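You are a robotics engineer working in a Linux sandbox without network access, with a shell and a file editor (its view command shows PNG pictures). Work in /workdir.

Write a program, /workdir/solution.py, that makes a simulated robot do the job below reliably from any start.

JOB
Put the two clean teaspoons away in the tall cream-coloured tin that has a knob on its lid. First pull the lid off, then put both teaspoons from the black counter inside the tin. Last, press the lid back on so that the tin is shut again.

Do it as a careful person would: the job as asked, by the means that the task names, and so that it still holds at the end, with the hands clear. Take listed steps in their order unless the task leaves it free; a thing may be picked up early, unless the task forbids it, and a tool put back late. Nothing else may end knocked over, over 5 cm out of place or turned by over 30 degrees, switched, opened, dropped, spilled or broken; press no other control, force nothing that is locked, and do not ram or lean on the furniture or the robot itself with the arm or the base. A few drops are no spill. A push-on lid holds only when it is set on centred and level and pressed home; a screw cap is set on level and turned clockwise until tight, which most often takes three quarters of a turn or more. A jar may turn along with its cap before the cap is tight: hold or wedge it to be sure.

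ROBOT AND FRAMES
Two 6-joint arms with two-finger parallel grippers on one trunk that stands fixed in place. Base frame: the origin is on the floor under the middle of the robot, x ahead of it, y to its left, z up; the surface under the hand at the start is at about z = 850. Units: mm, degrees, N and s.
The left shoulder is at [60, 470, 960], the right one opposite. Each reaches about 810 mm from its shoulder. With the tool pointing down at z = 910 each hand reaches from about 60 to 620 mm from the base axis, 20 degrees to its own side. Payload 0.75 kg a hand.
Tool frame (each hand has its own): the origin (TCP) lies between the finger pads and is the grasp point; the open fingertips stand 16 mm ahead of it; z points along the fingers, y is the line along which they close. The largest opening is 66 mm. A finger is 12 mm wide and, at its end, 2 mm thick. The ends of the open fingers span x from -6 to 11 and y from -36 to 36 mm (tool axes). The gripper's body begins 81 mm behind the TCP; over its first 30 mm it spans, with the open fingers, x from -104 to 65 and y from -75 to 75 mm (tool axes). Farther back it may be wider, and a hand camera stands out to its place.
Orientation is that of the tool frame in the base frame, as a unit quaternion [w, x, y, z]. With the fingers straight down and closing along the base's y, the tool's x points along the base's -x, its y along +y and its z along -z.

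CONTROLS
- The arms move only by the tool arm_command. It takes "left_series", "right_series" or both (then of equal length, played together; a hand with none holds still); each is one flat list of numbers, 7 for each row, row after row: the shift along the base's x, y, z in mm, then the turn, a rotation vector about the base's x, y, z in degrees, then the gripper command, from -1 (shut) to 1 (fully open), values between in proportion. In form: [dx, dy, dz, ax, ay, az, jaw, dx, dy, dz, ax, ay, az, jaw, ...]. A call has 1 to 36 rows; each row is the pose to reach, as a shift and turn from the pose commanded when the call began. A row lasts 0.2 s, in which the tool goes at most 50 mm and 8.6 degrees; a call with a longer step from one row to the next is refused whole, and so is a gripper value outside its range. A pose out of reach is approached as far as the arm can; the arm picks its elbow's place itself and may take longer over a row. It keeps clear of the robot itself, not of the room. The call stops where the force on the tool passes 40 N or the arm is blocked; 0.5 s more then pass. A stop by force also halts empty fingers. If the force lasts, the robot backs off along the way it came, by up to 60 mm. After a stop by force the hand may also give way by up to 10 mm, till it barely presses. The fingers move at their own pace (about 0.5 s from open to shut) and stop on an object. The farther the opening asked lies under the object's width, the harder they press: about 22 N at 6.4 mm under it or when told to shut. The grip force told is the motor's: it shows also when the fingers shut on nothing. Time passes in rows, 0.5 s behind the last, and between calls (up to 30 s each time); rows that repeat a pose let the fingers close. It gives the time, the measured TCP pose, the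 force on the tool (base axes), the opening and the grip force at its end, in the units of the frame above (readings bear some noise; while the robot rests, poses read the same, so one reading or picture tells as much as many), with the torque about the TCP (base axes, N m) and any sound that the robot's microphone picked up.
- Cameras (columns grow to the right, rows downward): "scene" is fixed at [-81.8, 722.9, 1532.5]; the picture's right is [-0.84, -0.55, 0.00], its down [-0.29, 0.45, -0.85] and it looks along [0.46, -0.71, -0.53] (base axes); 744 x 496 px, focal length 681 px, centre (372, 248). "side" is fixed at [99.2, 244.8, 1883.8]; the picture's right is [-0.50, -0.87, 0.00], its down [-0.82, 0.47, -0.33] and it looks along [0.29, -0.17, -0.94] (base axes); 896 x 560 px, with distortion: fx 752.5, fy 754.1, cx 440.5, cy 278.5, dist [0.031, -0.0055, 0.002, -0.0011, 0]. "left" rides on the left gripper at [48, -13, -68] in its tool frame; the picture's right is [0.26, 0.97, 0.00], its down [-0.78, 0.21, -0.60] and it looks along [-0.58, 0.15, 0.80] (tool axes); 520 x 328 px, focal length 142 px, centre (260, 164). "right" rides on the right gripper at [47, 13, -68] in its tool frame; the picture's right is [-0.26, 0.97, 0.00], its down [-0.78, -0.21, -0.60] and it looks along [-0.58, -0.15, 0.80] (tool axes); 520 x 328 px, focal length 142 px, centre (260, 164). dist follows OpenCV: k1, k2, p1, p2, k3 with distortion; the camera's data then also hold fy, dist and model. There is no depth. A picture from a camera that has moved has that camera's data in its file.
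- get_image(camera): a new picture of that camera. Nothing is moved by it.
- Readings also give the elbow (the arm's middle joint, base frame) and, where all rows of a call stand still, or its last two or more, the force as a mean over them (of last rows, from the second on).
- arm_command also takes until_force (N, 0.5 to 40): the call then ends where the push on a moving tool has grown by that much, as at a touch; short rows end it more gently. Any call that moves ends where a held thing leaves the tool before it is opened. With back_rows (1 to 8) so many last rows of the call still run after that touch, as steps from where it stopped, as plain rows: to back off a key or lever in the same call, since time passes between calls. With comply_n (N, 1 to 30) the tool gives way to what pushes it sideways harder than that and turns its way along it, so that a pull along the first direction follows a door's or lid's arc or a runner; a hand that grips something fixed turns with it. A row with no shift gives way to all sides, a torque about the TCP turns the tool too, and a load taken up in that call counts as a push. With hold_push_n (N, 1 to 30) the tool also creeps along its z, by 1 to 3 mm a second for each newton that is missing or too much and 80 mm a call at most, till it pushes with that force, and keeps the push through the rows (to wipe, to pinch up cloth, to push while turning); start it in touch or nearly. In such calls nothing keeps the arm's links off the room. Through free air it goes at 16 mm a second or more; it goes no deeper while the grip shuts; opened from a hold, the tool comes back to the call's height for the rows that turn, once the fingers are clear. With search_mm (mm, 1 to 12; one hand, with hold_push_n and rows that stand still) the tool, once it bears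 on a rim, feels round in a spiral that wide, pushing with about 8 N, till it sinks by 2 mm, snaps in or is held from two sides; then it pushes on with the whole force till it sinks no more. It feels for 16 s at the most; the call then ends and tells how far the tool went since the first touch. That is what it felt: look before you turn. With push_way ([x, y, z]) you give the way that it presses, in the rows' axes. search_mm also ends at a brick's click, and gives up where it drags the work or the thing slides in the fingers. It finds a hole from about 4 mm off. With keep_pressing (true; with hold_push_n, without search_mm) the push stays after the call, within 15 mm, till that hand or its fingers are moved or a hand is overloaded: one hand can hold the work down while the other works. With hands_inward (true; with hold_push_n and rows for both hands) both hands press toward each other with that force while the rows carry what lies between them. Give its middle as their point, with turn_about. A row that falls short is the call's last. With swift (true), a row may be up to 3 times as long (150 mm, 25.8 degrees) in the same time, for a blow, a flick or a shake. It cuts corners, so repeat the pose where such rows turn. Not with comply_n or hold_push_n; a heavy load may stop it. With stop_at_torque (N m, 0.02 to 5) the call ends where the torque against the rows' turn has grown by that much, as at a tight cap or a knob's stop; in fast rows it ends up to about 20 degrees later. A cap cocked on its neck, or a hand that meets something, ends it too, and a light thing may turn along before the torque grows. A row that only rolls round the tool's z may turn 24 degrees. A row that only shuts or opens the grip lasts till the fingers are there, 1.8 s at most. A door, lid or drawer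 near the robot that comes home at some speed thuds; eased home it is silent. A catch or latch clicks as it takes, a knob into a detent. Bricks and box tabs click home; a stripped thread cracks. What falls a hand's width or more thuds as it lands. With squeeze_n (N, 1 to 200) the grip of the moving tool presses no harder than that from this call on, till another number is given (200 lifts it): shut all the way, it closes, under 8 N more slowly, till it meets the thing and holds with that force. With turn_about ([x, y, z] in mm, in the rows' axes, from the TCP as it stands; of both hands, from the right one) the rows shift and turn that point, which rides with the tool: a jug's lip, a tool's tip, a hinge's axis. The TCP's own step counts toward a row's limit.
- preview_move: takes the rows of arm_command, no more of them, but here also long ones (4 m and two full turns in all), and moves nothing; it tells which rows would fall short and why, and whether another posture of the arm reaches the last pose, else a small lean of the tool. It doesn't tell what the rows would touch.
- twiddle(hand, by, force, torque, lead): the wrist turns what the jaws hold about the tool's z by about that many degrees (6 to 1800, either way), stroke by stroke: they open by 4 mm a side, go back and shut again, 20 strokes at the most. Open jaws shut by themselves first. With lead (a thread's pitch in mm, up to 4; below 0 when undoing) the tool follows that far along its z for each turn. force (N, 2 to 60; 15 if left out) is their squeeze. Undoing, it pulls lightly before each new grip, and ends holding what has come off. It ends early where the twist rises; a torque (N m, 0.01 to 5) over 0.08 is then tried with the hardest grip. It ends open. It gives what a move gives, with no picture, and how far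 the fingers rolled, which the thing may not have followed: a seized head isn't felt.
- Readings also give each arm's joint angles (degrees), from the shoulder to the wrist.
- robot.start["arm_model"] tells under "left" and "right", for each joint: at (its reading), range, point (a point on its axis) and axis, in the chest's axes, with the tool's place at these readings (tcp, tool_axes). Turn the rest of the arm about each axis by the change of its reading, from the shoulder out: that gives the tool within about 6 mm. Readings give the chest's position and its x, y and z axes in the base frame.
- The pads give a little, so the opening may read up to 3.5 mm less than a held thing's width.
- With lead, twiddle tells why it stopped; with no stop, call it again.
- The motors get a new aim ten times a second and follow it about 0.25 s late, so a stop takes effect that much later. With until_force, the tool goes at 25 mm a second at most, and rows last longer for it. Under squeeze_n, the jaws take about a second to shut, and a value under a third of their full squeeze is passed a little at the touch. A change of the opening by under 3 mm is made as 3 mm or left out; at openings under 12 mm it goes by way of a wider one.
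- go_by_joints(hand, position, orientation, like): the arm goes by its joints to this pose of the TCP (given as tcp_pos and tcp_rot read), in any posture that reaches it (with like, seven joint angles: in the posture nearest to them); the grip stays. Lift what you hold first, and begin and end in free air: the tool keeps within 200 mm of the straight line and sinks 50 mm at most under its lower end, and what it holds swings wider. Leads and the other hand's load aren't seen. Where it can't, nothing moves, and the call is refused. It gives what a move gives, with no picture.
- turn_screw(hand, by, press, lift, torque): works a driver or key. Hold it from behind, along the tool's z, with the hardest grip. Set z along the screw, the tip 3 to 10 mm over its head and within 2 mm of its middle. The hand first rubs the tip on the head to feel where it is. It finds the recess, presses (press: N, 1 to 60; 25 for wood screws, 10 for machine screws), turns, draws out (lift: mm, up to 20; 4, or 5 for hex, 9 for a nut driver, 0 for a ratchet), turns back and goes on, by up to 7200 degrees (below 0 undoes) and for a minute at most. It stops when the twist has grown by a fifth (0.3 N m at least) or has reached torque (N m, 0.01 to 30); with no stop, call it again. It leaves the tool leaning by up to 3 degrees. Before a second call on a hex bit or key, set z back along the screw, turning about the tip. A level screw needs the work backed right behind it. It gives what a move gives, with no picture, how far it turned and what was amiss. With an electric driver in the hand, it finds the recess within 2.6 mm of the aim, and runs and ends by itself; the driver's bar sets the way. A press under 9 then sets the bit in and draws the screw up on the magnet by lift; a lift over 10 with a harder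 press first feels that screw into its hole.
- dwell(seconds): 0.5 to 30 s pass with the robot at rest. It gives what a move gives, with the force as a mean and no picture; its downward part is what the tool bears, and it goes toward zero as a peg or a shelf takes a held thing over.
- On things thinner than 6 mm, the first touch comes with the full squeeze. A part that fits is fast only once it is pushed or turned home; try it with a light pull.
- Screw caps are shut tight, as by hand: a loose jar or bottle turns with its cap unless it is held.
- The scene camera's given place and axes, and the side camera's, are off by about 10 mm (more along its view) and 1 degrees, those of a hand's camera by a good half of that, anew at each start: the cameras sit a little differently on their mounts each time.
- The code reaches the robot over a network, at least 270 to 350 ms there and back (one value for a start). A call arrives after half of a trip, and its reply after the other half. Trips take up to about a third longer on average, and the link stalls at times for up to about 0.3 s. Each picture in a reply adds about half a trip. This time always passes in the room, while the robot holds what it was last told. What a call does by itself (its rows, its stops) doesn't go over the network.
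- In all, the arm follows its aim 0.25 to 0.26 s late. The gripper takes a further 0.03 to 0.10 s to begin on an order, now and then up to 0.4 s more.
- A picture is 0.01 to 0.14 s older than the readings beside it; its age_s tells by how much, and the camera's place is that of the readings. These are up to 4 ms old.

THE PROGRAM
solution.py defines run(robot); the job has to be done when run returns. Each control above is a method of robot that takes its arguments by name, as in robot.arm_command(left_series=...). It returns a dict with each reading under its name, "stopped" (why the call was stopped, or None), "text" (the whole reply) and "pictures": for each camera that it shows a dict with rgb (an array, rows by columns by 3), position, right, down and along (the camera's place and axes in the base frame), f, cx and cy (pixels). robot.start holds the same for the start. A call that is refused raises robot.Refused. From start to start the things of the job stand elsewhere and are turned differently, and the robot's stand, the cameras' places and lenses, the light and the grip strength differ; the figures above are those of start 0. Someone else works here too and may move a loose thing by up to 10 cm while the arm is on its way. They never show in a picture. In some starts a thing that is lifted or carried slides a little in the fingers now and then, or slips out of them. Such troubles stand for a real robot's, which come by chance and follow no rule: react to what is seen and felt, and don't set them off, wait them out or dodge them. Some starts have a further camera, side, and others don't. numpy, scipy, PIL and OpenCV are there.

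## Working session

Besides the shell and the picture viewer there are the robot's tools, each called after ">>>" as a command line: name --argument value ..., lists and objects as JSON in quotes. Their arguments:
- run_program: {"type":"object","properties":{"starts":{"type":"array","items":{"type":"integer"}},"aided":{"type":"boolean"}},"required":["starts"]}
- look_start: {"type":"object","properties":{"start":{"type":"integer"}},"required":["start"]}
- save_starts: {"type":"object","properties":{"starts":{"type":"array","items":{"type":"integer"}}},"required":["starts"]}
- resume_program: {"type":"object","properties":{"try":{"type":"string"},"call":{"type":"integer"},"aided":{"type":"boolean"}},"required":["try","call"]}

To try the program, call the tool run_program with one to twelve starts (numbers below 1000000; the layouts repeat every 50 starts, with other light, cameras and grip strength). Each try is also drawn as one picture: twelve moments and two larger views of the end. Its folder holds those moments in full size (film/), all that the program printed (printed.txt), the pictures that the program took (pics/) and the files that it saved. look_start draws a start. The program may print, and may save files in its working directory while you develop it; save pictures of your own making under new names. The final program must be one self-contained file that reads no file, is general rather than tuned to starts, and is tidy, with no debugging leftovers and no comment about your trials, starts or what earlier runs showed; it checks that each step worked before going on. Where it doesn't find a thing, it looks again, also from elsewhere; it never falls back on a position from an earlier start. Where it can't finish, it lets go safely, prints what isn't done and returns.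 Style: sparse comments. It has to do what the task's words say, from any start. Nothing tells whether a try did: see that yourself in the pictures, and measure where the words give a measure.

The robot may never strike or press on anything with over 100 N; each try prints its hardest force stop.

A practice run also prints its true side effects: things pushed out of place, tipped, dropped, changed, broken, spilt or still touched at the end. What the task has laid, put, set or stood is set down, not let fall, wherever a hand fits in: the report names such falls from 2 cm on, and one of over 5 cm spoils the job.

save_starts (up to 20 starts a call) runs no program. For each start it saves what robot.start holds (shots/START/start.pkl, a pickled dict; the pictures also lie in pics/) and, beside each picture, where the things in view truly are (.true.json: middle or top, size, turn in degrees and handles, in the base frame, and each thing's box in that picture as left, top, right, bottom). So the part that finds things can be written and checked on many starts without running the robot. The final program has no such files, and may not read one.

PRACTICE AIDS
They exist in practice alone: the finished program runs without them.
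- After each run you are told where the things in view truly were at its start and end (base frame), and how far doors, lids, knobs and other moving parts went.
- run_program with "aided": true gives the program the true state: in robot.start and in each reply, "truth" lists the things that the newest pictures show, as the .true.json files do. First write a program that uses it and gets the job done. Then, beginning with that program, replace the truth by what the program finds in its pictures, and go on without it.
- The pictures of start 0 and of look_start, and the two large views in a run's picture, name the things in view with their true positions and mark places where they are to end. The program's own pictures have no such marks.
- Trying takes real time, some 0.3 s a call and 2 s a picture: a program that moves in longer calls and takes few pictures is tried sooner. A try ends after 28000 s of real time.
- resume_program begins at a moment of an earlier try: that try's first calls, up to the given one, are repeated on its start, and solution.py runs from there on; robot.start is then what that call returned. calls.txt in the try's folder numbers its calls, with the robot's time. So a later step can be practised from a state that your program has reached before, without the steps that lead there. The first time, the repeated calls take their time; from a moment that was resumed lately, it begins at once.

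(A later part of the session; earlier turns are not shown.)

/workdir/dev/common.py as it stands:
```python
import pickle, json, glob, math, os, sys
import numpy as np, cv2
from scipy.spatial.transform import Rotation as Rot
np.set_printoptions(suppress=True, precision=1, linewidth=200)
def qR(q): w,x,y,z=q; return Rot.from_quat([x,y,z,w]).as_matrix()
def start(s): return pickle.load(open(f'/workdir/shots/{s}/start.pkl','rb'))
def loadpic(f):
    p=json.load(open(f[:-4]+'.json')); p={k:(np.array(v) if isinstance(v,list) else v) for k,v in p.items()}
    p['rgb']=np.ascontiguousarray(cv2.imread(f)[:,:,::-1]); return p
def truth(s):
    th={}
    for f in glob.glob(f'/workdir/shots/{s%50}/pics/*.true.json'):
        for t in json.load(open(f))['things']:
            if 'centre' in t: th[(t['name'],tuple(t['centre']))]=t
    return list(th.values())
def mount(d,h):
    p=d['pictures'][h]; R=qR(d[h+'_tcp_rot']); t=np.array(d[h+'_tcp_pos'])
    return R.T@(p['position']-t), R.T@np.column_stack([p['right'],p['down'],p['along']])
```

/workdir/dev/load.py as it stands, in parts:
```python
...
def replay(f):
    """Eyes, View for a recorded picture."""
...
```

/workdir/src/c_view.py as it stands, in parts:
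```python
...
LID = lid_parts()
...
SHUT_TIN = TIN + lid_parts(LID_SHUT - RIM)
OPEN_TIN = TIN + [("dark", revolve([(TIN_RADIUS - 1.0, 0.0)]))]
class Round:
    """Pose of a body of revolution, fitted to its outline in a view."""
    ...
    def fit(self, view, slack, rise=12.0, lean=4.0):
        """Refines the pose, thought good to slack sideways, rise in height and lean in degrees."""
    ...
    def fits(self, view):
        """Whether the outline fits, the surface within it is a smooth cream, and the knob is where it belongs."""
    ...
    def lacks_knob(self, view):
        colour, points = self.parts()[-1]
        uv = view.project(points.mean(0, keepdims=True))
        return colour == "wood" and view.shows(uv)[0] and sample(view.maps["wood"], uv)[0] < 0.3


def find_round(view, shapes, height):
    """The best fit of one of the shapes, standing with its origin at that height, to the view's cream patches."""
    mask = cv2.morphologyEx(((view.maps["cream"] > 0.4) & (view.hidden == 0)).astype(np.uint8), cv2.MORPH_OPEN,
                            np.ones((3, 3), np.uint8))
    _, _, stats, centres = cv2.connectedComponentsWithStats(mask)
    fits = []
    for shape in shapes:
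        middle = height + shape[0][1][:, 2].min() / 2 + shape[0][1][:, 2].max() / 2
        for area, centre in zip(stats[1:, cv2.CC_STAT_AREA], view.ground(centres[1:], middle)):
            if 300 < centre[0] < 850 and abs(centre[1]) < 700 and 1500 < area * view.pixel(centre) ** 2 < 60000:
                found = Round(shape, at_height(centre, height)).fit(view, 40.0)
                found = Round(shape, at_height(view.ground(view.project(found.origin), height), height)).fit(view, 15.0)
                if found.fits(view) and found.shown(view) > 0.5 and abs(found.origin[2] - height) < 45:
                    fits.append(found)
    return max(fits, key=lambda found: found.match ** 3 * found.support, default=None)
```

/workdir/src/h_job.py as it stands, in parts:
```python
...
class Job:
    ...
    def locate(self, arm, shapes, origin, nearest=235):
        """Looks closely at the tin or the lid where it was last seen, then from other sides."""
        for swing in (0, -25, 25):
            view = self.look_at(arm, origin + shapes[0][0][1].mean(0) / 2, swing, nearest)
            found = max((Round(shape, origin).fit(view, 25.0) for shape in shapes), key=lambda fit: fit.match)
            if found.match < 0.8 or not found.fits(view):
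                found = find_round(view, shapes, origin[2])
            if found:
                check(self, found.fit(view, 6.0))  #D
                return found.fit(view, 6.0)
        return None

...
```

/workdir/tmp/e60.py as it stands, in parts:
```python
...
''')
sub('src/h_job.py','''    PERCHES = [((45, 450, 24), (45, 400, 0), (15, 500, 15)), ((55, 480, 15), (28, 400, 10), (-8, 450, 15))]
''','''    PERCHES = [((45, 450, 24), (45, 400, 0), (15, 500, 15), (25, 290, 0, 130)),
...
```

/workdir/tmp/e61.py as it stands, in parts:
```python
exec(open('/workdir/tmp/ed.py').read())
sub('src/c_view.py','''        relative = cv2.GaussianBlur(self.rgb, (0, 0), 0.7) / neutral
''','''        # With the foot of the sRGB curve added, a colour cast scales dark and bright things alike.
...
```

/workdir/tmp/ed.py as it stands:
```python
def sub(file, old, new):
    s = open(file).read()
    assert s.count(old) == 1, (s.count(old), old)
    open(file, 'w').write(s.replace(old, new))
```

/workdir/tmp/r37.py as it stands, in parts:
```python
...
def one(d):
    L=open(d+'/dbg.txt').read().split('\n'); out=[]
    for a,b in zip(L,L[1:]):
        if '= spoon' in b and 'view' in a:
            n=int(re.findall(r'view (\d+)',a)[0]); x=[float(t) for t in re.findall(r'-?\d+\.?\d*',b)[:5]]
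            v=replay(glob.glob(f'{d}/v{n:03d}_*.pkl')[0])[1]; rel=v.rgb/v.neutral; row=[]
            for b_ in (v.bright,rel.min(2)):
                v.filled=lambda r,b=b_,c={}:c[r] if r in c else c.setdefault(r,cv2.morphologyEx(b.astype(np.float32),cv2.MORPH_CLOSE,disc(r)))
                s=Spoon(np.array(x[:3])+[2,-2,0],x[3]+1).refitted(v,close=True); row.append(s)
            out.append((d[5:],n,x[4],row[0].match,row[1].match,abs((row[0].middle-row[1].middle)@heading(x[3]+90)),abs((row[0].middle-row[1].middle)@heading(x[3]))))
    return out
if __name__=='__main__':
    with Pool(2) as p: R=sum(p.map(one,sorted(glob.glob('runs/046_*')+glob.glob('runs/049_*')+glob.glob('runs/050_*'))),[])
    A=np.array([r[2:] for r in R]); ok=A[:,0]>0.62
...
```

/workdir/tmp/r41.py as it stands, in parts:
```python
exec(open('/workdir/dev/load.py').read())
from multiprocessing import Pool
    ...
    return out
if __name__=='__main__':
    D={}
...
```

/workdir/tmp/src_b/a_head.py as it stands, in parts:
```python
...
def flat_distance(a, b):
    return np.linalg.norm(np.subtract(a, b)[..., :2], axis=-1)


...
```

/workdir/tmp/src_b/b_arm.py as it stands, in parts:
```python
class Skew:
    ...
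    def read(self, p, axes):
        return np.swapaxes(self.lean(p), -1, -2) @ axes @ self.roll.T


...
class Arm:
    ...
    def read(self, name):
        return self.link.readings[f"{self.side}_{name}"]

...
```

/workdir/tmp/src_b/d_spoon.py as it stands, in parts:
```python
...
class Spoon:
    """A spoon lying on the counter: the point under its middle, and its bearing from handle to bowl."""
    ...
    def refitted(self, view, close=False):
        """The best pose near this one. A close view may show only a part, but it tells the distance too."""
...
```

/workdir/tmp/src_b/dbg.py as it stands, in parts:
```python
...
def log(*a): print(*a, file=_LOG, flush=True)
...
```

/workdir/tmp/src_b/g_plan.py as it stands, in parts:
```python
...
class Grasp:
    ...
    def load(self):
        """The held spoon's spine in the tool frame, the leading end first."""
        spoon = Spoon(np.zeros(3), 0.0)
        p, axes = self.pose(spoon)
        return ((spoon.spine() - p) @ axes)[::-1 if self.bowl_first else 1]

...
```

```bash
cd /workdir; grep -n "" runs/051_start1021/dbg.txt | sed -n '/\[12[2-9]\] r/,/TROUBLE/p' | cut -c1-170; cat > tmp/r43.py <<'EOF'
import pickle,glob,numpy as np,cv2,sys
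rows=[]
for f in sorted(glob.glob('shots/*/start.pkl')):
    S=pickle.load(open(f,'rb'))
    for name,p in S['pictures'].items():
        im=np.asarray(p['rgb'],np.float32); lv=im.mean(2)
        dark=(lv<np.percentile(lv,50))&(lv>np.percentile(lv,10))
        n=np.median(im[dark],0)+14
        g=cv2.GaussianBlur(lv,(0,0),1.0); noise=np.median(np.abs(lv-g)[dark])
        gx=lambda a:np.hypot(cv2.Sobel(a,cv2.CV_32F,1,0),cv2.Sobel(a,cv2.CV_32F,0,1))
        sharp=np.percentile(gx(cv2.GaussianBlur(lv,(0,0),.5)),99.7)/np.percentile(gx(cv2.GaussianBlur(lv,(0,0),2.5)),99.7)
        rows.append((f.split('/')[1],name,np.log(n[0]/n[2]),np.log(n[1]**2/n[0]/n[2])/2,n.mean()-14,np.percentile(lv,95),(im.max(2)>=254).mean(),noise,sharp,p['f']))
pickle.dump(rows,open('tmp/r43.pkl','wb'))
names='cast green dark bright clipped noise sharp f'.split()
for grp in (('left','right'),('scene',),('side',)):
    Q=[r for r in rows if r[1] in grp]; A=np.array([r[2:] for r in Q]); print(grp,len(Q))
    for k,nm in enumerate(names):
        o=np.argsort(A[:,k]); f=lambda i:f'{Q[i][0]}{Q[i][1][0]}:{A[i,k]:.2f}'
        if len(grp)>1: print(' ',nm,*map(f,o[:4]),'|',np.percentile(A[:,k],[10,50,90]).round(2),'|',*map(f,o[-4:]))
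        else: print(' ',nm,*map(f,o[:2]),'|',np.percentile(A[:,k],[50]).round(2),'|',*map(f,o[-2:]))
EOF
python3 tmp/r43.py
```

```text
148:[124] r travel t=268.6 p=[ 404.7 -135.6  965.4] err=[-0.   0.5 -1.2] tilt=11.7 F=[-2.2, -2.8, 2.5] w=65.5 e=[-0.19, 0.17, 0.12, 0.18, -0.44, 0.12]
149:  view 39 right [125]
150:    = spoon [ 430.3 -141.9  852.9] 270 1.0 ('err', array([ 0.3, -1.9]), 0)
151:[126] r move t=272.2 p=[ 432.6 -111.4  899.2] err=[ 2.3 -0.  -0.3] tilt=11.7 F=[-16.0, -16.5, 0.2] w=31.5 e=[0.14, 0.22, 0.74, -0.01, 0.18, -0.09]
152:  view 40 right [127]
153:    = spoon [ 429.3 -142.9  852.2] 270 1.0 ('err', array([-0.7, -2.9]), 0)
154:[128] r move t=274.8 p=[ 428.8 -111.7  879. ] err=[-0.8  0.6 -2.6] tilt=12.0 F=[3.7, 3.3, 3.8] w=31.5 e=[-0.07, 0.4, 0.17, -0.01, 0.14, -0.1]
155:[129] r move t=276.4 p=[ 430.9 -112.3  872.6] err=[1.3 0.  1. ] tilt=11.7 F=[0.9, 2.5, 5.4] w=31.5 e=[0.11, 0.18, 0.13, 0.04, -0.0, -0.21]
156:[130] r move t=277.7 p=[ 430.2 -111.7  869.6] err=[0.6 0.6 1. ] tilt=11.8 F=[1.3, 0.8, 5.1] w=31.5 e=[-0.13, 0.27, -0.03, 0.06, 0.19, -0.13]
157:[131] r move t=279.0 p=[ 430.4 -111.2  867.2] err=[0.8 1.1 1.6] tilt=11.8 F=[13.2, 12.8, 13.0] w=31.6 e=[-0.11, 0.36, -0.31, 0.07, 0.38, -0.14]
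158:[132] r move t=280.3 p=[ 430.4 -111.2  867.3] err=[0.8 1.1 4.7] tilt=11.7 F=[0.0, -1.5, 9.9] w=31.6 e=[-0.1, 0.07, -0.39, 0.07, 0.64, -0.18]
159:[133] r relax t=281.6 p=[ 432.3 -109.4  871.9] err=None tilt=11.3 F=[-8.7, -8.2, -4.7] w=31.5 e=[0.04, 2.0, -0.22, -0.02, 0.29, 0.03]
160:[134] r grip t=283.1 p=[ 432.4 -108.6  873.3] err=None tilt=11.1 F=[-2.2, -1.2, -2.3] w=0.0 e=[0.05, 1.98, -0.48, 0.09, 0.45, -0.0]
161:[135] r grip t=284.6 p=[ 432.3 -108.5  873.4] err=None tilt=11.1 F=[5.8, 7.5, 0.7] w=32.1 e=[0.03, 1.97, -0.49, 0.2, 0.46, -0.05]
162:[136] r move t=287.0 p=[ 421.1 -120.2  929. ] err=[0.5 0.8 1.4] tilt=11.6 F=[4.7, 3.9, -7.4] w=32.1 e=[-0.11, 2.79, 0.85, 0.06, -0.58, 0.08]
163:TROUBLE stow_spoon the fingers missed a teaspoon
('left', 'right') 140
  cast 48l:-0.48 0l:-0.22 45l:-0.15 34l:-0.14 | [-0.11 -0.04  0.03] | 2r:0.09 27r:0.09 5005l:0.11 32l:0.16
  green 10l:-0.01 5018r:0.00 34r:0.00 24l:0.01 | [0.01 0.03 0.05] | 0l:0.07 5010r:0.07 2l:0.07 48l:0.10
  dark 5010r:20.33 5005r:24.67 38r:25.33 19r:27.00 | [28.67 34.   39.33] | 5013l:42.00 32l:43.00 43l:43.00 25l:44.00
  bright 5010r:123.00 5005r:135.00 8r:143.00 10r:145.00 | [160.63 182.83 206.7 ] | 43l:219.67 32l:224.33 37l:225.33 26l:228.00
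  clipped 1l:0.00 10r:0.00 11r:0.00 12l:0.00 | [0. 0. 0.] | 48l:0.01 17l:0.01 26l:0.02 37l:0.02
  noise 31l:0.40 5008l:0.41 46r:0.42 45l:0.44 | [0.48 0.72 1.17] | 5008r:1.32 5007r:1.33 9l:1.34 5013l:1.41
  sharp 4r:1.99 18r:2.10 31l:2.12 5016r:2.16 | [2.31 2.67 3.11] | 29r:3.29 17r:3.29 8l:3.30 47l:3.41
  f 0r:142.10 0l:142.10 1r:142.10 1l:142.10 | [142.1 142.1 142.1] | 8r:142.10 8l:142.10 9r:142.10 9l:142.10
('scene',) 70
  cast 5013s:-0.15 16s:-0.15 | [-0.04] | 1s:0.10 29s:0.12
  green 9s:0.00 27s:0.01 | [0.04] | 43s:0.06 33s:0.06
  dark 5014s:10.67 47s:22.67 | [36.83] | 36s:44.00 5018s:51.33
  bright 5014s:71.33 15s:107.33 | [144.83] | 2s:193.00 5018s:203.00
  clipped 15s:0.00 22s:0.00 | [0.] | 30s:0.01 25s:0.01
  noise 5014s:0.37 5008s:0.51 | [0.88] | 5007s:1.38 5019s:1.47
  sharp 5012s:2.42 26s:2.44 | [2.84] | 5018s:3.48 40s:3.52
  f 25s:472.10 5005s:513.00 | [626.95] | 5011s:681.40 5018s:681.40
('side',) 70
  cast 37s:-0.17 16s:-0.17 | [-0.04] | 5s:0.08 5011s:0.30
  green 5011s:-0.03 9s:0.01 | [0.04] | 32s:0.07 5006s:0.08
  dark 23s:24.33 5006s:30.67 | [38.33] | 25s:49.00 5010s:62.00
  bright 5014s:94.33 1s:110.00 | [147.17] | 25s:200.67 5016s:210.33
  clipped 1s:0.00 10s:0.00 | [0.] | 13s:0.01 5010s:0.04
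  noise 26s:0.47 39s:0.53 | [0.81] | 13s:1.34 21s:1.46
  sharp 37s:2.13 23s:2.15 | [2.52] | 18s:2.93 47s:3.12
  f 26s:486.70 5s:547.50 | [728.55] | 7s:752.50 9s:752.50
```

>>> save_starts --starts '[5020,5021,5022,5023,5024,5025,5026,5027,5028,5029,5030,5031,5032,5033,5034,5035,5036,5037,5038,5039]'

```text
shots/5020: start.pkl, pics/000_scene.true.json, pics/000_right.true.json, pics/000_left.true.json, pics/000_side.true.json
shots/5021: start.pkl, pics/000_scene.true.json, pics/000_right.true.json, pics/000_left.true.json, pics/000_side.true.json
shots/5022: start.pkl, pics/000_scene.true.json, pics/000_right.true.json, pics/000_left.true.json, pics/000_side.true.json
shots/5023: start.pkl, pics/000_scene.true.json, pics/000_right.true.json, pics/000_left.true.json, pics/000_side.true.json
shots/5024: start.pkl, pics/000_scene.true.json, pics/000_right.true.json, pics/000_left.true.json, pics/000_side.true.json
shots/5025: start.pkl, pics/000_scene.true.json, pics/000_right.true.json, pics/000_left.true.json, pics/000_side.true.json
shots/5026: start.pkl, pics/000_scene.true.json, pics/000_right.true.json, pics/000_left.true.json, pics/000_side.true.json
shots/5027: start.pkl, pics/000_scene.true.json, pics/000_right.true.json, pics/000_left.true.json, pics/000_side.true.json
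shots/5028: start.pkl, pics/000_scene.true.json, pics/000_right.true.json, pics/000_left.true.json, pics/000_side.true.json
shots/5029: start.pkl, pics/000_scene.true.json, pics/000_right.true.json, pics/000_left.true.json, pics/000_side.true.json
shots/5030: start.pkl, pics/000_scene.true.json, pics/000_right.true.json, pics/000_left.true.json, pics/000_side.true.json
shots/5031: start.pkl, pics/000_scene.true.json, pics/000_right.true.json, pics/000_left.true.json, pics/000_side.true.json
shots/5032: start.pkl, pics/000_scene.true.json, pics/000_right.true.json, pics/000_left.true.json, pics/000_side.true.json
shots/5033: start.pkl, pics/000_scene.true.json, pics/000_right.true.json, pics/000_left.true.json, pics/000_side.true.json
shots/5034: start.pkl, pics/000_scene.true.json, pics/000_right.true.json, pics/000_left.true.json, pics/000_side.true.json
shots/5035: start.pkl, pics/000_scene.true.json, pics/000_right.true.json, pics/000_left.true.json, pics/000_side.true.json
shots/5036: start.pkl, pics/000_scene.true.json, pics/000_right.true.json, pics/000_left.true.json, pics/000_side.true.json
shots/5037: start.pkl, pics/000_scene.true.json, pics/000_right.true.json, pics/000_left.true.json, pics/000_side.true.json
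shots/5038: start.pkl, pics/000_scene.true.json, pics/000_right.true.json, pics/000_left.true.json, pics/000_side.true.json
shots/5039: start.pkl, pics/000_scene.true.json, pics/000_right.true.json, pics/000_left.true.json, pics/000_side.true.json
```

>>> save_starts --starts '[5040,5041,5042,5043,5044,5045,5046,5047,5048,5049,5050,5051,5052,5053,5054,5055,5056,5057,5058,5059]'

```text
shots/5040: start.pkl, pics/000_scene.true.json, pics/000_right.true.json, pics/000_left.true.json, pics/000_side.true.json
shots/5041: start.pkl, pics/000_scene.true.json, pics/000_right.true.json, pics/000_left.true.json, pics/000_side.true.json
shots/5042: start.pkl, pics/000_scene.true.json, pics/000_right.true.json, pics/000_left.true.json, pics/000_side.true.json
shots/5043: start.pkl, pics/000_scene.true.json, pics/000_right.true.json, pics/000_left.true.json, pics/000_side.true.json
shots/5044: start.pkl, pics/000_scene.true.json, pics/000_right.true.json, pics/000_left.true.json, pics/000_side.true.json
shots/5045: start.pkl, pics/000_scene.true.json, pics/000_right.true.json, pics/000_left.true.json, pics/000_side.true.json
shots/5046: start.pkl, pics/000_scene.true.json, pics/000_right.true.json, pics/000_left.true.json, pics/000_side.true.json
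shots/5047: start.pkl, pics/000_scene.true.json, pics/000_right.true.json, pics/000_left.true.json, pics/000_side.true.json
shots/5048: start.pkl, pics/000_scene.true.json, pics/000_right.true.json, pics/000_left.true.json, pics/000_side.true.json
shots/5049: start.pkl, pics/000_scene.true.json, pics/000_right.true.json, pics/000_left.true.json, pics/000_side.true.json
shots/5050: start.pkl, pics/000_scene.true.json, pics/000_right.true.json, pics/000_left.true.json, pics/000_side.true.json
shots/5051: start.pkl, pics/000_scene.true.json, pics/000_right.true.json, pics/000_left.true.json, pics/000_side.true.json
shots/5052: start.pkl, pics/000_scene.true.json, pics/000_right.true.json, pics/000_left.true.json, pics/000_side.true.json
shots/5053: start.pkl, pics/000_scene.true.json, pics/000_right.true.json, pics/000_left.true.json, pics/000_side.true.json
shots/5054: start.pkl, pics/000_scene.true.json, pics/000_right.true.json, pics/000_left.true.json, pics/000_side.true.json
shots/5055: start.pkl, pics/000_scene.true.json, pics/000_right.true.json, pics/000_left.true.json, pics/000_side.true.json
shots/5056: start.pkl, pics/000_scene.true.json, pics/000_right.true.json, pics/000_left.true.json, pics/000_side.true.json
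shots/5057: start.pkl, pics/000_scene.true.json, pics/000_right.true.json, pics/000_left.true.json, pics/000_side.true.json
shots/5058: start.pkl, pics/000_scene.true.json, pics/000_right.true.json, pics/000_left.true.json, pics/000_side.true.json
shots/5059: start.pkl, pics/000_scene.true.json, pics/000_right.true.json, pics/000_left.true.json, pics/000_side.true.json
```

>>> save_starts --starts '[5060,5061,5062,5063,5064,5065,5066,5067,5068,5069,5070,5071,5072,5073,5074,5075,5076,5077,5078,5079]'

```text
shots/5060: start.pkl, pics/000_scene.true.json, pics/000_right.true.json, pics/000_left.true.json, pics/000_side.true.json
shots/5061: start.pkl, pics/000_scene.true.json, pics/000_right.true.json, pics/000_left.true.json, pics/000_side.true.json
shots/5062: start.pkl, pics/000_scene.true.json, pics/000_right.true.json, pics/000_left.true.json, pics/000_side.true.json
shots/5063: start.pkl, pics/000_scene.true.json, pics/000_right.true.json, pics/000_left.true.json, pics/000_side.true.json
shots/5064: start.pkl, pics/000_scene.true.json, pics/000_right.true.json, pics/000_left.true.json, pics/000_side.true.json
shots/5065: start.pkl, pics/000_scene.true.json, pics/000_right.true.json, pics/000_left.true.json, pics/000_side.true.json
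shots/5066: start.pkl, pics/000_scene.true.json, pics/000_right.true.json, pics/000_left.true.json, pics/000_side.true.json
shots/5067: start.pkl, pics/000_scene.true.json, pics/000_right.true.json, pics/000_left.true.json, pics/000_side.true.json
shots/5068: start.pkl, pics/000_scene.true.json, pics/000_right.true.json, pics/000_left.true.json, pics/000_side.true.json
shots/5069: start.pkl, pics/000_scene.true.json, pics/000_right.true.json, pics/000_left.true.json, pics/000_side.true.json
shots/5070: start.pkl, pics/000_scene.true.json, pics/000_right.true.json, pics/000_left.true.json, pics/000_side.true.json
shots/5071: start.pkl, pics/000_scene.true.json, pics/000_right.true.json, pics/000_left.true.json, pics/000_side.true.json
shots/5072: start.pkl, pics/000_scene.true.json, pics/000_right.true.json, pics/000_left.true.json, pics/000_side.true.json
shots/5073: start.pkl, pics/000_scene.true.json, pics/000_right.true.json, pics/000_left.true.json, pics/000_side.true.json
shots/5074: start.pkl, pics/000_scene.true.json, pics/000_right.true.json, pics/000_left.true.json, pics/000_side.true.json
shots/5075: start.pkl, pics/000_scene.true.json, pics/000_right.true.json, pics/000_left.true.json, pics/000_side.true.json
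shots/5076: start.pkl, pics/000_scene.true.json, pics/000_right.true.json, pics/000_left.true.json, pics/000_side.true.json
shots/5077: start.pkl, pics/000_scene.true.json, pics/000_right.true.json, pics/000_left.true.json, pics/000_side.true.json
shots/5078: start.pkl, pics/000_scene.true.json, pics/000_right.true.json, pics/000_left.true.json, pics/000_side.true.json
shots/5079: start.pkl, pics/000_scene.true.json, pics/000_right.true.json, pics/000_left.true.json, pics/000_side.true.json
```

>>> save_starts --starts '[5080,5081,5082,5083,5084,5085,5086,5087,5088,5089,5090,5091,5092,5093,5094,5095,5096,5097,5098,5099]'

```text
shots/5080: start.pkl, pics/000_scene.true.json, pics/000_right.true.json, pics/000_left.true.json, pics/000_side.true.json
shots/5081: start.pkl, pics/000_scene.true.json, pics/000_right.true.json, pics/000_left.true.json, pics/000_side.true.json
shots/5082: start.pkl, pics/000_scene.true.json, pics/000_right.true.json, pics/000_left.true.json, pics/000_side.true.json
shots/5083: start.pkl, pics/000_scene.true.json, pics/000_right.true.json, pics/000_left.true.json, pics/000_side.true.json
shots/5084: start.pkl, pics/000_scene.true.json, pics/000_right.true.json, pics/000_left.true.json, pics/000_side.true.json
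shots/5085: start.pkl, pics/000_scene.true.json, pics/000_right.true.json, pics/000_left.true.json, pics/000_side.true.json
shots/5086: start.pkl, pics/000_scene.true.json, pics/000_right.true.json, pics/000_left.true.json, pics/000_side.true.json
shots/5087: start.pkl, pics/000_scene.true.json, pics/000_right.true.json, pics/000_left.true.json, pics/000_side.true.json
shots/5088: start.pkl, pics/000_scene.true.json, pics/000_right.true.json, pics/000_left.true.json, pics/000_side.true.json
shots/5089: start.pkl, pics/000_scene.true.json, pics/000_right.true.json, pics/000_left.true.json, pics/000_side.true.json
shots/5090: start.pkl, pics/000_scene.true.json, pics/000_right.true.json, pics/000_left.true.json, pics/000_side.true.json
shots/5091: start.pkl, pics/000_scene.true.json, pics/000_right.true.json, pics/000_left.true.json, pics/000_side.true.json
shots/5092: start.pkl, pics/000_scene.true.json, pics/000_right.true.json, pics/000_left.true.json, pics/000_side.true.json
shots/5093: start.pkl, pics/000_scene.true.json, pics/000_right.true.json, pics/000_left.true.json, pics/000_side.true.json
shots/5094: start.pkl, pics/000_scene.true.json, pics/000_right.true.json, pics/000_left.true.json, pics/000_side.true.json
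shots/5095: start.pkl, pics/000_scene.true.json, pics/000_right.true.json, pics/000_left.true.json, pics/000_side.true.json
shots/5096: start.pkl, pics/000_scene.true.json, pics/000_right.true.json, pics/000_left.true.json, pics/000_side.true.json
shots/5097: start.pkl, pics/000_scene.true.json, pics/000_right.true.json, pics/000_left.true.json, pics/000_side.true.json
shots/5098: start.pkl, pics/000_scene.true.json, pics/000_right.true.json, pics/000_left.true.json, pics/000_side.true.json
shots/5099: start.pkl, pics/000_scene.true.json, pics/000_right.true.json, pics/000_left.true.json, pics/000_side.true.json
```

```bash
cd /workdir; python3 tmp/r43.py; cat > tmp/r44.py <<'EOF'
import glob,re,numpy as np
R=[]
for f in sorted(glob.glob('runs/04[3-9]*/dbg.txt')+glob.glob('runs/05*/dbg.txt')):
    L=[l for l in open(f) if l.startswith('[')]
    for a,b,c in zip(L,L[1:],L[2:]):
        if ' relax ' in b and ' grip ' in c and 28<float(re.search(r'w=([\d.]+)',b)[1])<36:
            z=lambda l:float(re.search(r'p=\[([^\]]*)\]',l)[1].split()[2])
            R.append((z(b)-z(a),z(c)-z(a),float(re.search(r'w=([\d.]+)',c)[1]),f[5:19]))
A=np.array([r[:3] for r in R]); print(len(A),np.percentile(A,[0,10,50,75,90,97,100],axis=0).round(1).T)
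for r in sorted(R,key=lambda r:-r[1])[:12]: print(np.round(r[:3],1),r[3])
print([r for r in R if r[2]<4])
EOF
python3 tmp/r44.py
```

```text
('left', 'right') 300
  cast 48l:-0.48 0l:-0.22 5092r:-0.19 5029r:-0.17 | [-0.11 -0.04  0.04] | 5081r:0.11 5040r:0.12 5030r:0.12 32l:0.16
  green 10l:-0.01 5018r:0.00 34r:0.00 5089r:0.00 | [0.01 0.03 0.05] | 0l:0.07 5010r:0.07 2l:0.07 48l:0.10
  dark 5010r:20.33 5097r:24.00 5041l:24.33 5005r:24.67 | [28.67 33.67 39.  ] | 5066l:44.33 5077r:45.00 5054l:52.67 5065l:72.00
  bright 5010r:123.00 5005r:135.00 5097r:136.33 5041l:139.33 | [160.3  182.83 204.73] | 37l:225.33 26l:228.00 5054l:253.67 5065l:255.00
  clipped 5095l:0.00 5096r:0.00 5097r:0.00 12l:0.00 | [0. 0. 0.] | 26l:0.02 37l:0.02 5054l:0.08 5065l:0.12
  noise 31l:0.40 5057l:0.40 5044l:0.41 5008l:0.41 | [0.48 0.75 1.18] | 5007r:1.33 9l:1.34 5076l:1.41 5013l:1.41
  sharp 4r:1.99 5071l:2.05 5086l:2.07 5069l:2.09 | [2.28 2.67 3.1 ] | 17r:3.29 8l:3.30 5030l:3.32 47l:3.41
  f 0r:142.10 0l:142.10 1r:142.10 1l:142.10 | [142.1 142.1 142.1] | 8r:142.10 8l:142.10 9r:142.10 9l:142.10
('scene',) 150
  cast 5028s:-0.21 5013s:-0.15 | [-0.04] | 5088s:0.11 29s:0.12
  green 5087s:-0.01 9s:0.00 | [0.04] | 5048s:0.07 5056s:0.07
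  dark 5014s:10.67 47s:22.67 | [36.67] | 5018s:51.33 5024s:58.33
  bright 5014s:71.33 5043s:106.00 | [146.] | 5018s:203.00 5059s:204.00
  clipped 15s:0.00 22s:0.00 | [0.] | 25s:0.01 5024s:0.02
  noise 5014s:0.37 5008s:0.51 | [0.89] | 5074s:1.47 5055s:1.47
  sharp 5068s:2.39 5012s:2.42 | [2.88] | 5018s:3.48 40s:3.52
  f 5044s:467.50 5094s:469.70 | [630.] | 5096s:681.40 5090s:681.40
('side',) 150
  cast 37s:-0.17 16s:-0.17 | [-0.04] | 5s:0.08 5011s:0.30
  green 5011s:-0.03 5087s:0.00 | [0.04] | 32s:0.07 5006s:0.08
  dark 23s:24.33 5068s:28.67 | [38.] | 5010s:62.00 5075s:70.00
  bright 5068s:90.33 5014s:94.33 | [151.33] | 25s:200.67 5016s:210.33
  clipped 1s:0.00 10s:0.00 | [0.] | 5075s:0.02 5010s:0.04
  noise 26s:0.47 39s:0.53 | [0.82] | 5051s:1.35 21s:1.46
  sharp 37s:2.13 23s:2.15 | [2.52] | 18s:2.93 47s:3.12
  f 26s:486.70 5s:547.50 | [725.1] | 7s:752.50 9s:752.50
127 [[-0.4 -0.1  0.2  0.4  0.8  1.9  4.6]
 [-0.4  0.1  0.5  0.8  1.5  2.5  6. ]
 [ 0.   5.   6.4  6.5  6.6  6.7  7.3]]
[4.6 6.  0. ] 051_start1021/
[1.9 3.2 6.3] 046_start1017/
[2.6 3.  6.3] 048_start381/d
[2.4 2.8 5.8] 046_start1016/
[0.9 2.4 6. ] 043_start287/d
[1.9 2.1 4.1] 044_start333/d
[1.5 1.9 6.5] 044_start347/d
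[1.6 1.9 6.4] 046_start1021/
[1.6 1.8 3.8] 046_start1014/
[0.7 1.6 5.8] 050_start1042/
[0.3 1.5 6.5] 046_start1023/
[1.2 1.5 6. ] 049_start1026/
[(0.1999999999999318, 0.1999999999999318, 3.9, '046_start1012/'), (1.6000000000000227, 1.8000000000000682, 3.8, '046_start1014/'), (0.2999999999999545, 0.20000000000004547, 3.1, '049_start1033/'), (4.600000000000023, 6.0, 0.0, '051_start1021/'), (0.10000000000002274, 0.1999999999999318, 3.2, '051_start1026/')]
```

```bash
cd /workdir && cat > tmp/e62.py <<'EOF'
exec(open('/workdir/tmp/ed.py').read())
sub('src/c_view.py','''def find_round(view, shapes, height):
''','''def find_round_near(view, shapes, origin):
    """One of the shapes at about that place, else wherever the view shows it."""
    found = max((Round(shape, origin).fit(view, 25.0) for shape in shapes), key=lambda fit: fit.match)
    return found if found.match >= 0.8 and found.fits(view) else find_round(view, shapes, origin[2])


def find_round(view, shapes, height):
''')
sub('src/h_job.py','''            found = max((Round(shape, origin).fit(view, 25.0) for shape in shapes), key=lambda fit: fit.match)
            if found.match < 0.8 or not found.fits(view):
                found = find_round(view, shapes, origin[2])
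            if found:
''','''            if found := find_round_near(view, shapes, origin):
''')
EOF
echo "not applied yet"; ./build.sh; python3 -c "
import cv2,numpy as np
a=[cv2.imread(f'shots/{s}/pics/000_{c}.png') for s,c in ((5065,'left'),(5054,'left'),(5010,'right'),(48,'left'))]
cv2.imwrite('tmp/s.png',np.vstack([np.hstack(a[:2]),np.hstack(a[2:])]))"
```

```text
not applied yet
```

View /workdir/tmp/s.png

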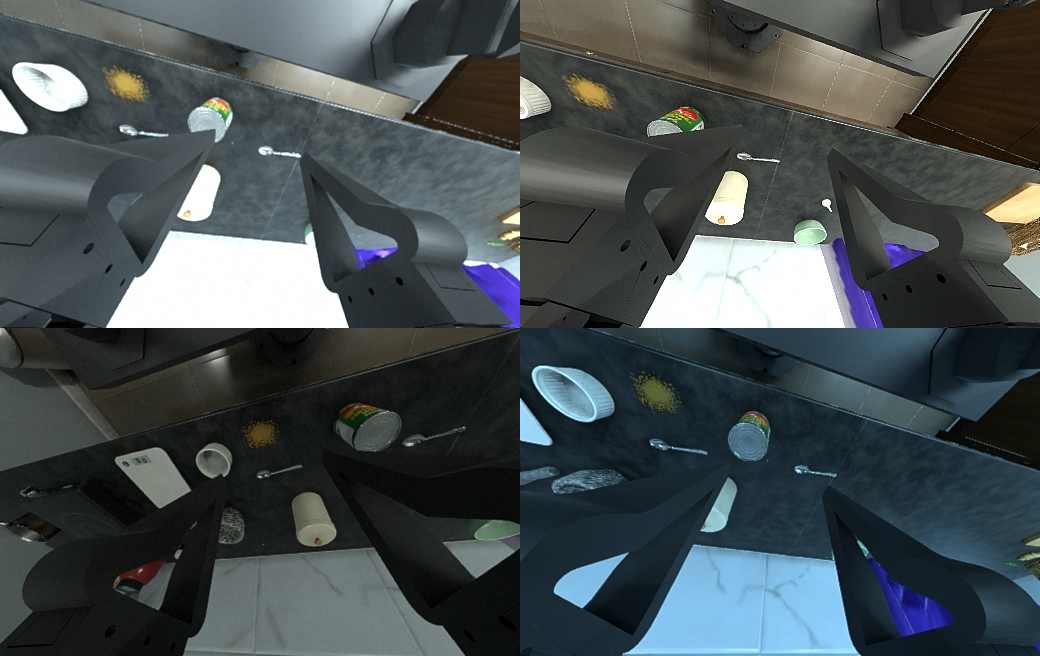

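>>> run_program --starts '[5065,5054,5010,1038]' --aided true

```text
start 5065: the program ran to its end; ended at 371 s after 196 calls; force stops 0; side effects: none; picture: runs/057_start5065/film.png
truly, at the start (base frame, mm): tea canister middle [564.0, 19.0, 917.0], turned 85.0 degrees; teaspoon middle [410.0, 250.0, 857.0], turned -90.0 degrees; teaspoon middle [430.0, -140.0, 857.0], turned -90.0 degrees; can of tomatoes middle [330.0, 50.0, 905.0], turned -90.0 degrees; lid middle [564.0, 19.0, 993.0], turned 85.0 degrees; ramekin middle [350.0, -310.0, 873.0], turned -90.0 degrees
truly, at the end (base frame, mm): tea canister middle [566.0, 19.0, 917.0], turned 85.0 degrees; teaspoon middle [570.0, 22.0, 906.0], turned 128.0 degrees; teaspoon middle [562.0, 22.0, 906.0], turned -127.0 degrees; kitchen scale middle [390.0, -530.0, 859.0], turned -90.0 degrees; kitchen scale tare button middle [304.0, -585.0, 869.0], slid to -0.0 (shut 0.0, open 2.0); ramekin middle [350.0, -310.0, 873.0], turned -90.0 degrees; garlic bulb middle [569.0, 569.0, 877.0], turned -90.0 degrees; garlic skin middle [558.0, 566.0, 866.0], turned -90.0 degrees; garlic skin middle [563.0, 555.0, 866.0], turned -90.0 degrees; mortar middle [598.0, -362.0, 895.0], turned -90.0 degrees; garlic skin middle [579.0, 557.0, 866.0], turned -90.0 degrees; pestle middle [620.0, -570.0, 869.0], turned -65.0 degrees
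truly, parts that move: kitchen scale tare button slides from 0 (shut) to 2 (open) mm: -0 at the start, -0 to -0 on the way, -0 at the end

start 5054: the program ran to its end; ended at 434 s after 217 calls; force stops 0; side effects: none; picture: runs/057_start5054/film.png
truly, at the start (base frame, mm): tea canister middle [637.0, 126.0, 917.0], turned 70.0 degrees; teaspoon middle [510.0, 200.0, 857.0], turned -90.0 degrees; teaspoon middle [530.0, -190.0, 857.0], turned -90.0 degrees; can of tomatoes middle [430.0, 0.0, 905.0], turned -90.0 degrees; lid middle [637.0, 126.0, 993.0], turned 70.0 degrees; ramekin middle [450.0, -360.0, 873.0], turned -90.0 degrees
truly, at the end (base frame, mm): tea canister middle [637.0, 127.0, 917.0], turned 70.0 degrees; teaspoon middle [650.0, 120.0, 916.0], turned 146.0 degrees; teaspoon middle [626.0, 122.0, 909.0], turned 113.0 degrees; ramekin middle [450.0, -360.0, 873.0], turned -90.0 degrees; kitchen scale middle [490.0, -580.0, 859.0], turned -90.0 degrees; kitchen scale tare button middle [404.0, -635.0, 869.0], slid to -0.0 (shut 0.0, open 2.0); garlic bulb middle [669.0, 519.0, 877.0], turned -90.0 degrees; garlic skin middle [658.0, 516.0, 866.0], turned -90.0 degrees; garlic skin middle [663.0, 505.0, 866.0], turned -90.0 degrees; mortar middle [698.0, -412.0, 895.0], turned -90.0 degrees; garlic skin middle [679.0, 507.0, 866.0], turned -90.0 degrees
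truly, parts that move: kitchen scale tare button slides from 0 (shut) to 2 (open) mm: -0 at the start, -0 to -0 on the way, -0 at the end

start 5010: the program ran to its end; ended at 536 s after 257 calls; force stops 0; side effects: none; picture: runs/057_start5010/film.png
truly, at the start (base frame, mm): tea canister middle [639.0, -112.0, 917.0], turned 55.0 degrees; teaspoon middle [460.0, 200.0, 857.0], turned -90.0 degrees; teaspoon middle [480.0, -190.0, 857.0], turned -90.0 degrees; can of tomatoes middle [380.0, 0.0, 905.0], turned -90.0 degrees; ramekin middle [400.0, -360.0, 873.0], turned -90.0 degrees; lid middle [639.0, -112.0, 993.0], turned 55.0 degrees; garlic bulb middle [619.0, 519.0, 877.0], turned -90.0 degrees; garlic skin middle [608.0, 517.0, 866.0], turned -90.0 degrees; garlic skin middle [613.0, 506.0, 866.0], turned -90.0 degrees; garlic skin middle [615.0, 526.0, 866.0], turned -90.0 degrees; garlic skin middle [628.0, 507.0, 866.0], turned -90.0 degrees
truly, at the end (base frame, mm): tea canister middle [638.0, -118.0, 917.0], turned 52.0 degrees; teaspoon middle [635.0, -115.0, 906.0], turned -136.0 degrees; teaspoon middle [651.0, -108.0, 917.0], turned -162.0 degrees; ramekin middle [400.0, -360.0, 873.0], turned -90.0 degrees; kitchen scale middle [440.0, -580.0, 859.0], turned -90.0 degrees; kitchen scale tare button middle [354.0, -635.0, 869.0], slid to -0.0 (shut 0.0, open 2.0); garlic bulb middle [619.0, 519.0, 877.0], turned -90.0 degrees; garlic skin middle [608.0, 517.0, 866.0], turned -90.0 degrees; garlic skin middle [613.0, 506.0, 866.0], turned -90.0 degrees; mortar middle [648.0, -412.0, 895.0], turned -90.0 degrees; garlic skin middle [615.0, 526.0, 866.0], turned -90.0 degrees; garlic skin middle [628.0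, 507.0, 866.0], turned -90.0 degrees; pestle middle [670.0, -620.0, 869.0], turned -65.0 degrees
truly, parts that move: kitchen scale tare button slides from 0 (shut) to 2 (open) mm: -0 at the start, -0 to -0 on the way, -0 at the end; dial turns from 0 (shut) to 355 (open) degrees: 0 at the start, 0 to 0 on the way, 0 at the end
  trouble: stow_spoon 90 a teaspoon is not where it was

start 1038: the program ran to its end; ended at 525 s after 255 calls; force stops 0; side effects: none; picture: runs/057_start1038/film.png
truly, at the start (base frame, mm): tea canister middle [603.0, 49.0, 917.0], turned -150.0 degrees; teaspoon middle [410.0, 250.0, 857.0], turned -90.0 degrees; teaspoon middle [430.0, -140.0, 857.0], turned -90.0 degrees; can of tomatoes middle [330.0, 50.0, 905.0], turned -90.0 degrees; lid middle [603.0, 49.0, 993.0], turned -150.0 degrees; ramekin middle [350.0, -310.0, 873.0], turned -90.0 degrees
truly, at the end (base frame, mm): tea canister middle [604.0, 51.0, 917.0], turned -150.0 degrees; teaspoon middle [602.0, 49.0, 906.0], turned 155.0 degrees; teaspoon middle [589.0, 42.0, 916.0], turned 35.0 degrees; kitchen scale middle [390.0, -530.0, 859.0], turned -90.0 degrees; kitchen scale tare button middle [304.0, -585.0, 869.0], slid to -0.0 (shut 0.0, open 2.0); ramekin middle [350.0, -310.0, 873.0], turned -90.0 degrees; garlic bulb middle [569.0, 569.0, 877.0], turned -90.0 degrees; garlic skin middle [563.0, 555.0, 866.0], turned -90.0 degrees; mortar middle [598.0, -362.0, 895.0], turned -90.0 degrees; garlic skin middle [579.0, 557.0, 866.0], turned -90.0 degrees; pestle middle [620.0, -570.0, 869.0], turned -65.0 degrees
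truly, parts that move: kitchen scale tare button slides from 0 (shut) to 2 (open) mm: -0 at the start, -0 to -0 on the way, -0 at the end; dial turns from 0 (shut) to 355 (open) degrees: 0 at the start, 0 to 0 on the way, 0 at the end
  trouble: stow_spoon 88 a teaspoon is not where it was
```

```bash
cd /workdir && grep -h -A1 "view .* left\|^calib\|^skew" runs/057_start5065/dbg.txt | grep -v "^--\|travel\|move\|grip" | sed 's/array(//g; s/  */ /g' | paste -s -d' ' | sed 's/ view/\nview/g' | cut -c1-150; grep -h -A1 "view .* left" runs/057_start5054/dbg.txt | grep "= lid\|drift" | cut -c1-120
```

```text
calibrate left [-0.6 -0.2 -8.1 0.4 0.2 -0.2] 0.94 calibrate right [ 1.8 0.6 -15.4 -0.7 0.1 0.3] 0.99 
view 1 left [20] 
view 2 left [22] 
view 3 left [24] 
view 4 left [26] 
view 11 left [40] 
view 12 left [42] skew left [-2.2 1.5 1.5] skew right [-3.4 -0.6 0.8] spoons [([408.8, 244. , 850. ]), 270, 1.0), ([ 430.2, -147.5, 850. ]), 270, 1.0)
view 15 left [50]  = tea [561.6 15. 988.1] [ 0.9 -0.9] 0.95 186 ('err', [-2.4, -4. , 3.6]), 0) 
view 18 left [55]  = tea [561.4 13.7 989.1] [ 0.8 -0.7] 0.95 180 ('err', [-2.6, -5.3, 4.6]), 0) 
view 19 left [57]  = lid [559.9 12. 975.4] [-0.2 0.4] 0.62 184 ('err', [-4.1, -7. , 4.4]), 0) 
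view 20 left [59]  = lid [559.9 11.7 974.2] [-1.2 1.7] 0.6 193 ('err', [-4.1, -7.3, 3.2]), 0) 
view 21 left [64]  = lid [560.7 11.1 976.5] [ 0.4 -0.5] 0.5 145 ('err', [-3.3, -6.9, 4.5]), 0) 
view 23 left [67]  = lid [ 561.6 11.6 1011.6] [-0.7 -0.2] 0.62 141 ('err', [-3.4, -6.4, 3.6]), 1) 
view 24 left [69]  = lid [655.6 160.6 909.2] [ 1. -0.5] 0.81 141 ('err', [-3.4, -6.4, 5.2]), 2) 
view 25 left [77]  = tea [561.5 14.2 988.4] [ 0.5 -0.4] 1.0 147 ('err', [-2.5, -4.8, 3.9]), 0) 
view 26 left [79]  = lid [659.3 161.1 854.2] [-0.1 0.3] 0.93 145 ('err', [-1.7, -6.9, 4.2]), 0) 
view 27 left [83]  = tea [560.4 15.2 987.5] [ 0.7 -0.6] 1.0 146 ('err', [-3.6, -3.8, 3. ]), 0) 
view 30 left [88]  = spoon [409.4 247.9 849.3] 270 1.0 ('err', [-0.6, -2.1]), 0) 
view 31 left [90]  = spoon [408.4 247.9 849.3] 269 0.98 ('err', [-1.6, -2.1]), -1) 
view 33 left [115]  = tea [561.8 13.2 988.9] [ 0.5 -0.5] 0.99 145 ('err', [-2.2, -5.8, 4.4]), 0) 
view 34 left [116] 
view 35 right [117] 
view 37 left [122]  = tea [561.1 15.7 989.3] [ 0.8 -0.4] 0.99 113 ('err', [-2.9, -3.3, 4.8]), 0) 
view 38 left [123] 
view 41 left [139]  drift [ 0.5 -0.8 -0. ] 1.0 1.0 58 
view 43 left [149] 
view 44 right [150] 
view 45 left [153]  = tea [561.2 14.5 987.9] [ 0.7 -0.4] 1.0 147 ('err', [-2.8, -4.5, 3.4]), 0) 
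view 46 left [155]  = lid [659.4 160.8 853.8] [-0.3 0.4] 0.94 145 ('err', [-1.6, -7.2, 3.8]), 0) 
view 49 left [160]  = tea [561.9 14.6 987.5] [ 0.5 -0.6] 1.0 146 ('err', [-2.1, -4.4, 3. ]), 0) 
view 50 left [162]  = tea [559. 12.9 989.6] [ 0.2 -0. ] 0.99 112 ('err', [-5. , -6.1, 5.1]), 0) 
view 51 left [164]  = lid [657.6 158.6 854.6] [-0.2 0.6] 0.93 184 ('err', [-3.4, -9.4, 4.6]), 0) 
view 52 left [166]  = lid [657.7 159.1 854.3] [-0.2 0.5] 0.89 195 ('err', [-3.3, -8.9, 4.3]), 0) 
view 53 left [171]  = lid [658.9 160.7 855.2] [-0.2 0.6] 0.78 138 ('err', [-3.1, -8.3, 4.2]), 0) 
view 54 left [175]  = lid [ 559.2 12.9 1019.9] [-0.2 0.5] 0.77 138 ('err', [-2.8, -7.1, 3.9]), 0) 
view 57 left [192]  = tea [562.7 12.8 988.2] [ 0.8 -0.7] 0.96 185 ('err', [-3.3, -6.2, 3.7]), 0)
    = lid [631.7 123.4 979.4] [0.1 0.1] 0.63 186 ('err', array([-5.3, -2.6,  8.4]), 0)
    = lid [632.4 122.9 979. ] [-1.   0.4] 0.6 192 ('err', array([-4.6, -3.1,  8. ]), 0)
    = lid [632.9 122.6 979.7] [ 0.5 -0.3] 0.63 130 ('err', array([-4.1, -3.4,  8.7]), 0)
    = lid [ 632.2  123.2 1019.1] [-0.4 -0.1] 0.75 126 ('err', array([-4.8, -2.8,  7.1]), 0)
    = lid [703.3 304.7 906.5] [ 1.  -0.3] 0.81 129 ('err', array([-2.7, -2.3,  9.5]), 1)
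    = lid [706.9 305.4 856.6] [-0.1 -0.2] 0.93 143 ('err', array([-1.1, -1.6,  6.6]), 0)
    drift [ 2.  -0.9  0. ] 1.0 1.0 59
    = lid [706.7 305.3 856.4] [-0.1 -0.4] 0.94 147 ('err', array([-1.3, -1.7,  6.4]), 0)
    = lid [705.4 305.1 857.4] [-0.3 -0.3] 0.93 184 ('err', array([-2.6, -1.9,  7.4]), 0)
    = lid [705.  305.3 857.3] [-0.4 -0.4] 0.91 191 ('err', array([-3. , -1.7,  7.3]), 0)
    = lid [703.9 304.8 858.1] [-0.1 -0.5] 0.84 121 ('err', array([-3.1, -2.2,  8.1]), 0)
    = lid [ 629.4  122.9 1021.2] [ 0.2 -0.3] 0.76 121 ('err', array([-4.6, -3.1,  8.2]), 1)
```

```bash
cd /workdir && cat > tmp/r45.py <<'EOF'
exec(open('/workdir/dev/load.py').read())
from multiprocessing import Pool
def expose(rgb,ev,cast):
    g=2**(ev/2.4)*np.exp([cast/2,0,-cast/2])
    return np.clip((np.asarray(rgb,np.float32)+14)*g-14,0,255)
def replay2(f,ev,cast):
    name, picture, r, mounts, neutral, count = pickle.load(open(f,'rb'))
    picture=dict(picture,rgb=expose(picture['rgb'],ev,cast).round().astype(np.uint8))
    neutral={k:[expose(np.array(n)-4,ev,cast)+4 for n in v] for k,v in neutral.items()}
    t=f'/tmp/x{os.getpid()}.pkl'; pickle.dump((name, picture, r, mounts, neutral, count),open(t,'wb')); return replay(t)[1]
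CASES=[(0,0),(2,-.08),(2,0),(2,.08),(2.6,0),(-2.5,0),(0,.5),(0,-.5),(1,.45)]
def one(d):
    L=open(d+'/dbg.txt').read().split('\n'); out=[]
    for a,b in zip(L,L[1:]):
        m=re.match(r'\s+= (lid|tea|spoon)',b)
        if m and 'view' in a:
            n=int(re.findall(r'view (\d+)',a)[0]); x=[float(t) for t in re.findall(r'-?\d+\.?\d*',b)[:7]]; f=glob.glob(f'{d}/v{n:03d}_*.pkl')[0]; row=[]
            v=replay(f)[1]
            if m[1]=='tea': shape=max((OPEN_TIN,SHUT_TIN),key=lambda s:Round(s,x[:3]).fit(v,5.).match)
            for c in CASES:
                v=replay2(f,*c)
                if m[1]=='spoon':
                    s=Spoon(np.array(x[:3])+[2,-2,0],x[3]+1).refitted(v,close=True); row.append((s.match>.62,flat_distance(s.middle,x[:3])))
                elif m[1]=='tea' or (x[5]>.88 and v.position[2]>990 and x[2]<870):
                    sh=shape if m[1]=='tea' else LID
                    s=Round(sh,np.array(x[:3])+[5,-5,0]).fit(v,25.); row.append((bool(s.fits(v)),np.linalg.norm(s.fit(v,6.).origin-x[:3])))
                else:
                    s=Round(LID,np.array(x[:3])+[3,-3,0]).fit(v,10.,6.,3.); row.append((s.match>.35 and not s.lacks_knob(v),np.linalg.norm(s.origin-x[:3])))
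            out.append((m[1]+('' if m[1]!='lid' else 'far' if (x[5]>.88 and v.position[2]>990 and x[2]<870) else 'near'),row))
    return out
if __name__=='__main__':
    with Pool(2) as p: R=sum(p.map(one,sorted(glob.glob('runs/050_*'))[3:9]),[])
    print(' '*12,*[f'{str(c):>14}' for c in CASES])
    for k in sorted({r[0] for r in R}):
        A=np.array([r[1] for r in R if r[0]==k],float)
        print(f'{k:8}{len(A):4}',*[f'{A[:,i,0].mean():6.2f} {np.median(A[:,i,1]):3.1f}/{np.percentile(A[:,i,1],90):3.1f}' for i in range(len(CASES))])
EOF
time OMP_NUM_THREADS=1 python3 tmp/r45.py
```

```text
                     (0, 0)     (2, -0.08)         (2, 0)      (2, 0.08)       (2.6, 0)      (-2.5, 0)       (0, 0.5)      (0, -0.5)      (1, 0.45)
lidfar    12   1.00 0.0/0.1   1.00 0.1/0.4   0.75 0.2/0.7   0.58 0.3/1.0   0.42 0.8/1.5   1.00 0.1/0.4   1.00 0.1/0.1   1.00 0.1/0.1   0.83 0.1/0.5
lidnear   66   0.94 0.1/0.1   0.97 0.1/0.8   0.97 0.2/1.8   0.95 0.3/2.2   0.86 0.5/3.0   0.83 0.1/0.2   0.94 0.1/0.2   0.95 0.1/0.1   0.95 0.1/1.5
spoon     28   0.96 0.0/1.5   0.96 0.2/2.6   0.96 0.0/2.6   0.96 0.1/2.4   0.96 0.4/1.2   0.96 0.2/2.0   0.96 0.2/2.7   0.96 0.1/1.5   0.96 0.1/2.6
tea      106   1.00 0.1/0.1   1.00 0.1/0.5   0.99 0.1/0.6   0.92 0.2/0.9   0.76 0.8/1.9   1.00 0.2/0.6   1.00 0.1/0.2   1.00 0.1/0.1   1.00 0.1/0.4
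real	0m48.383s
user	1m25.023s
sys	0m2.218s
```

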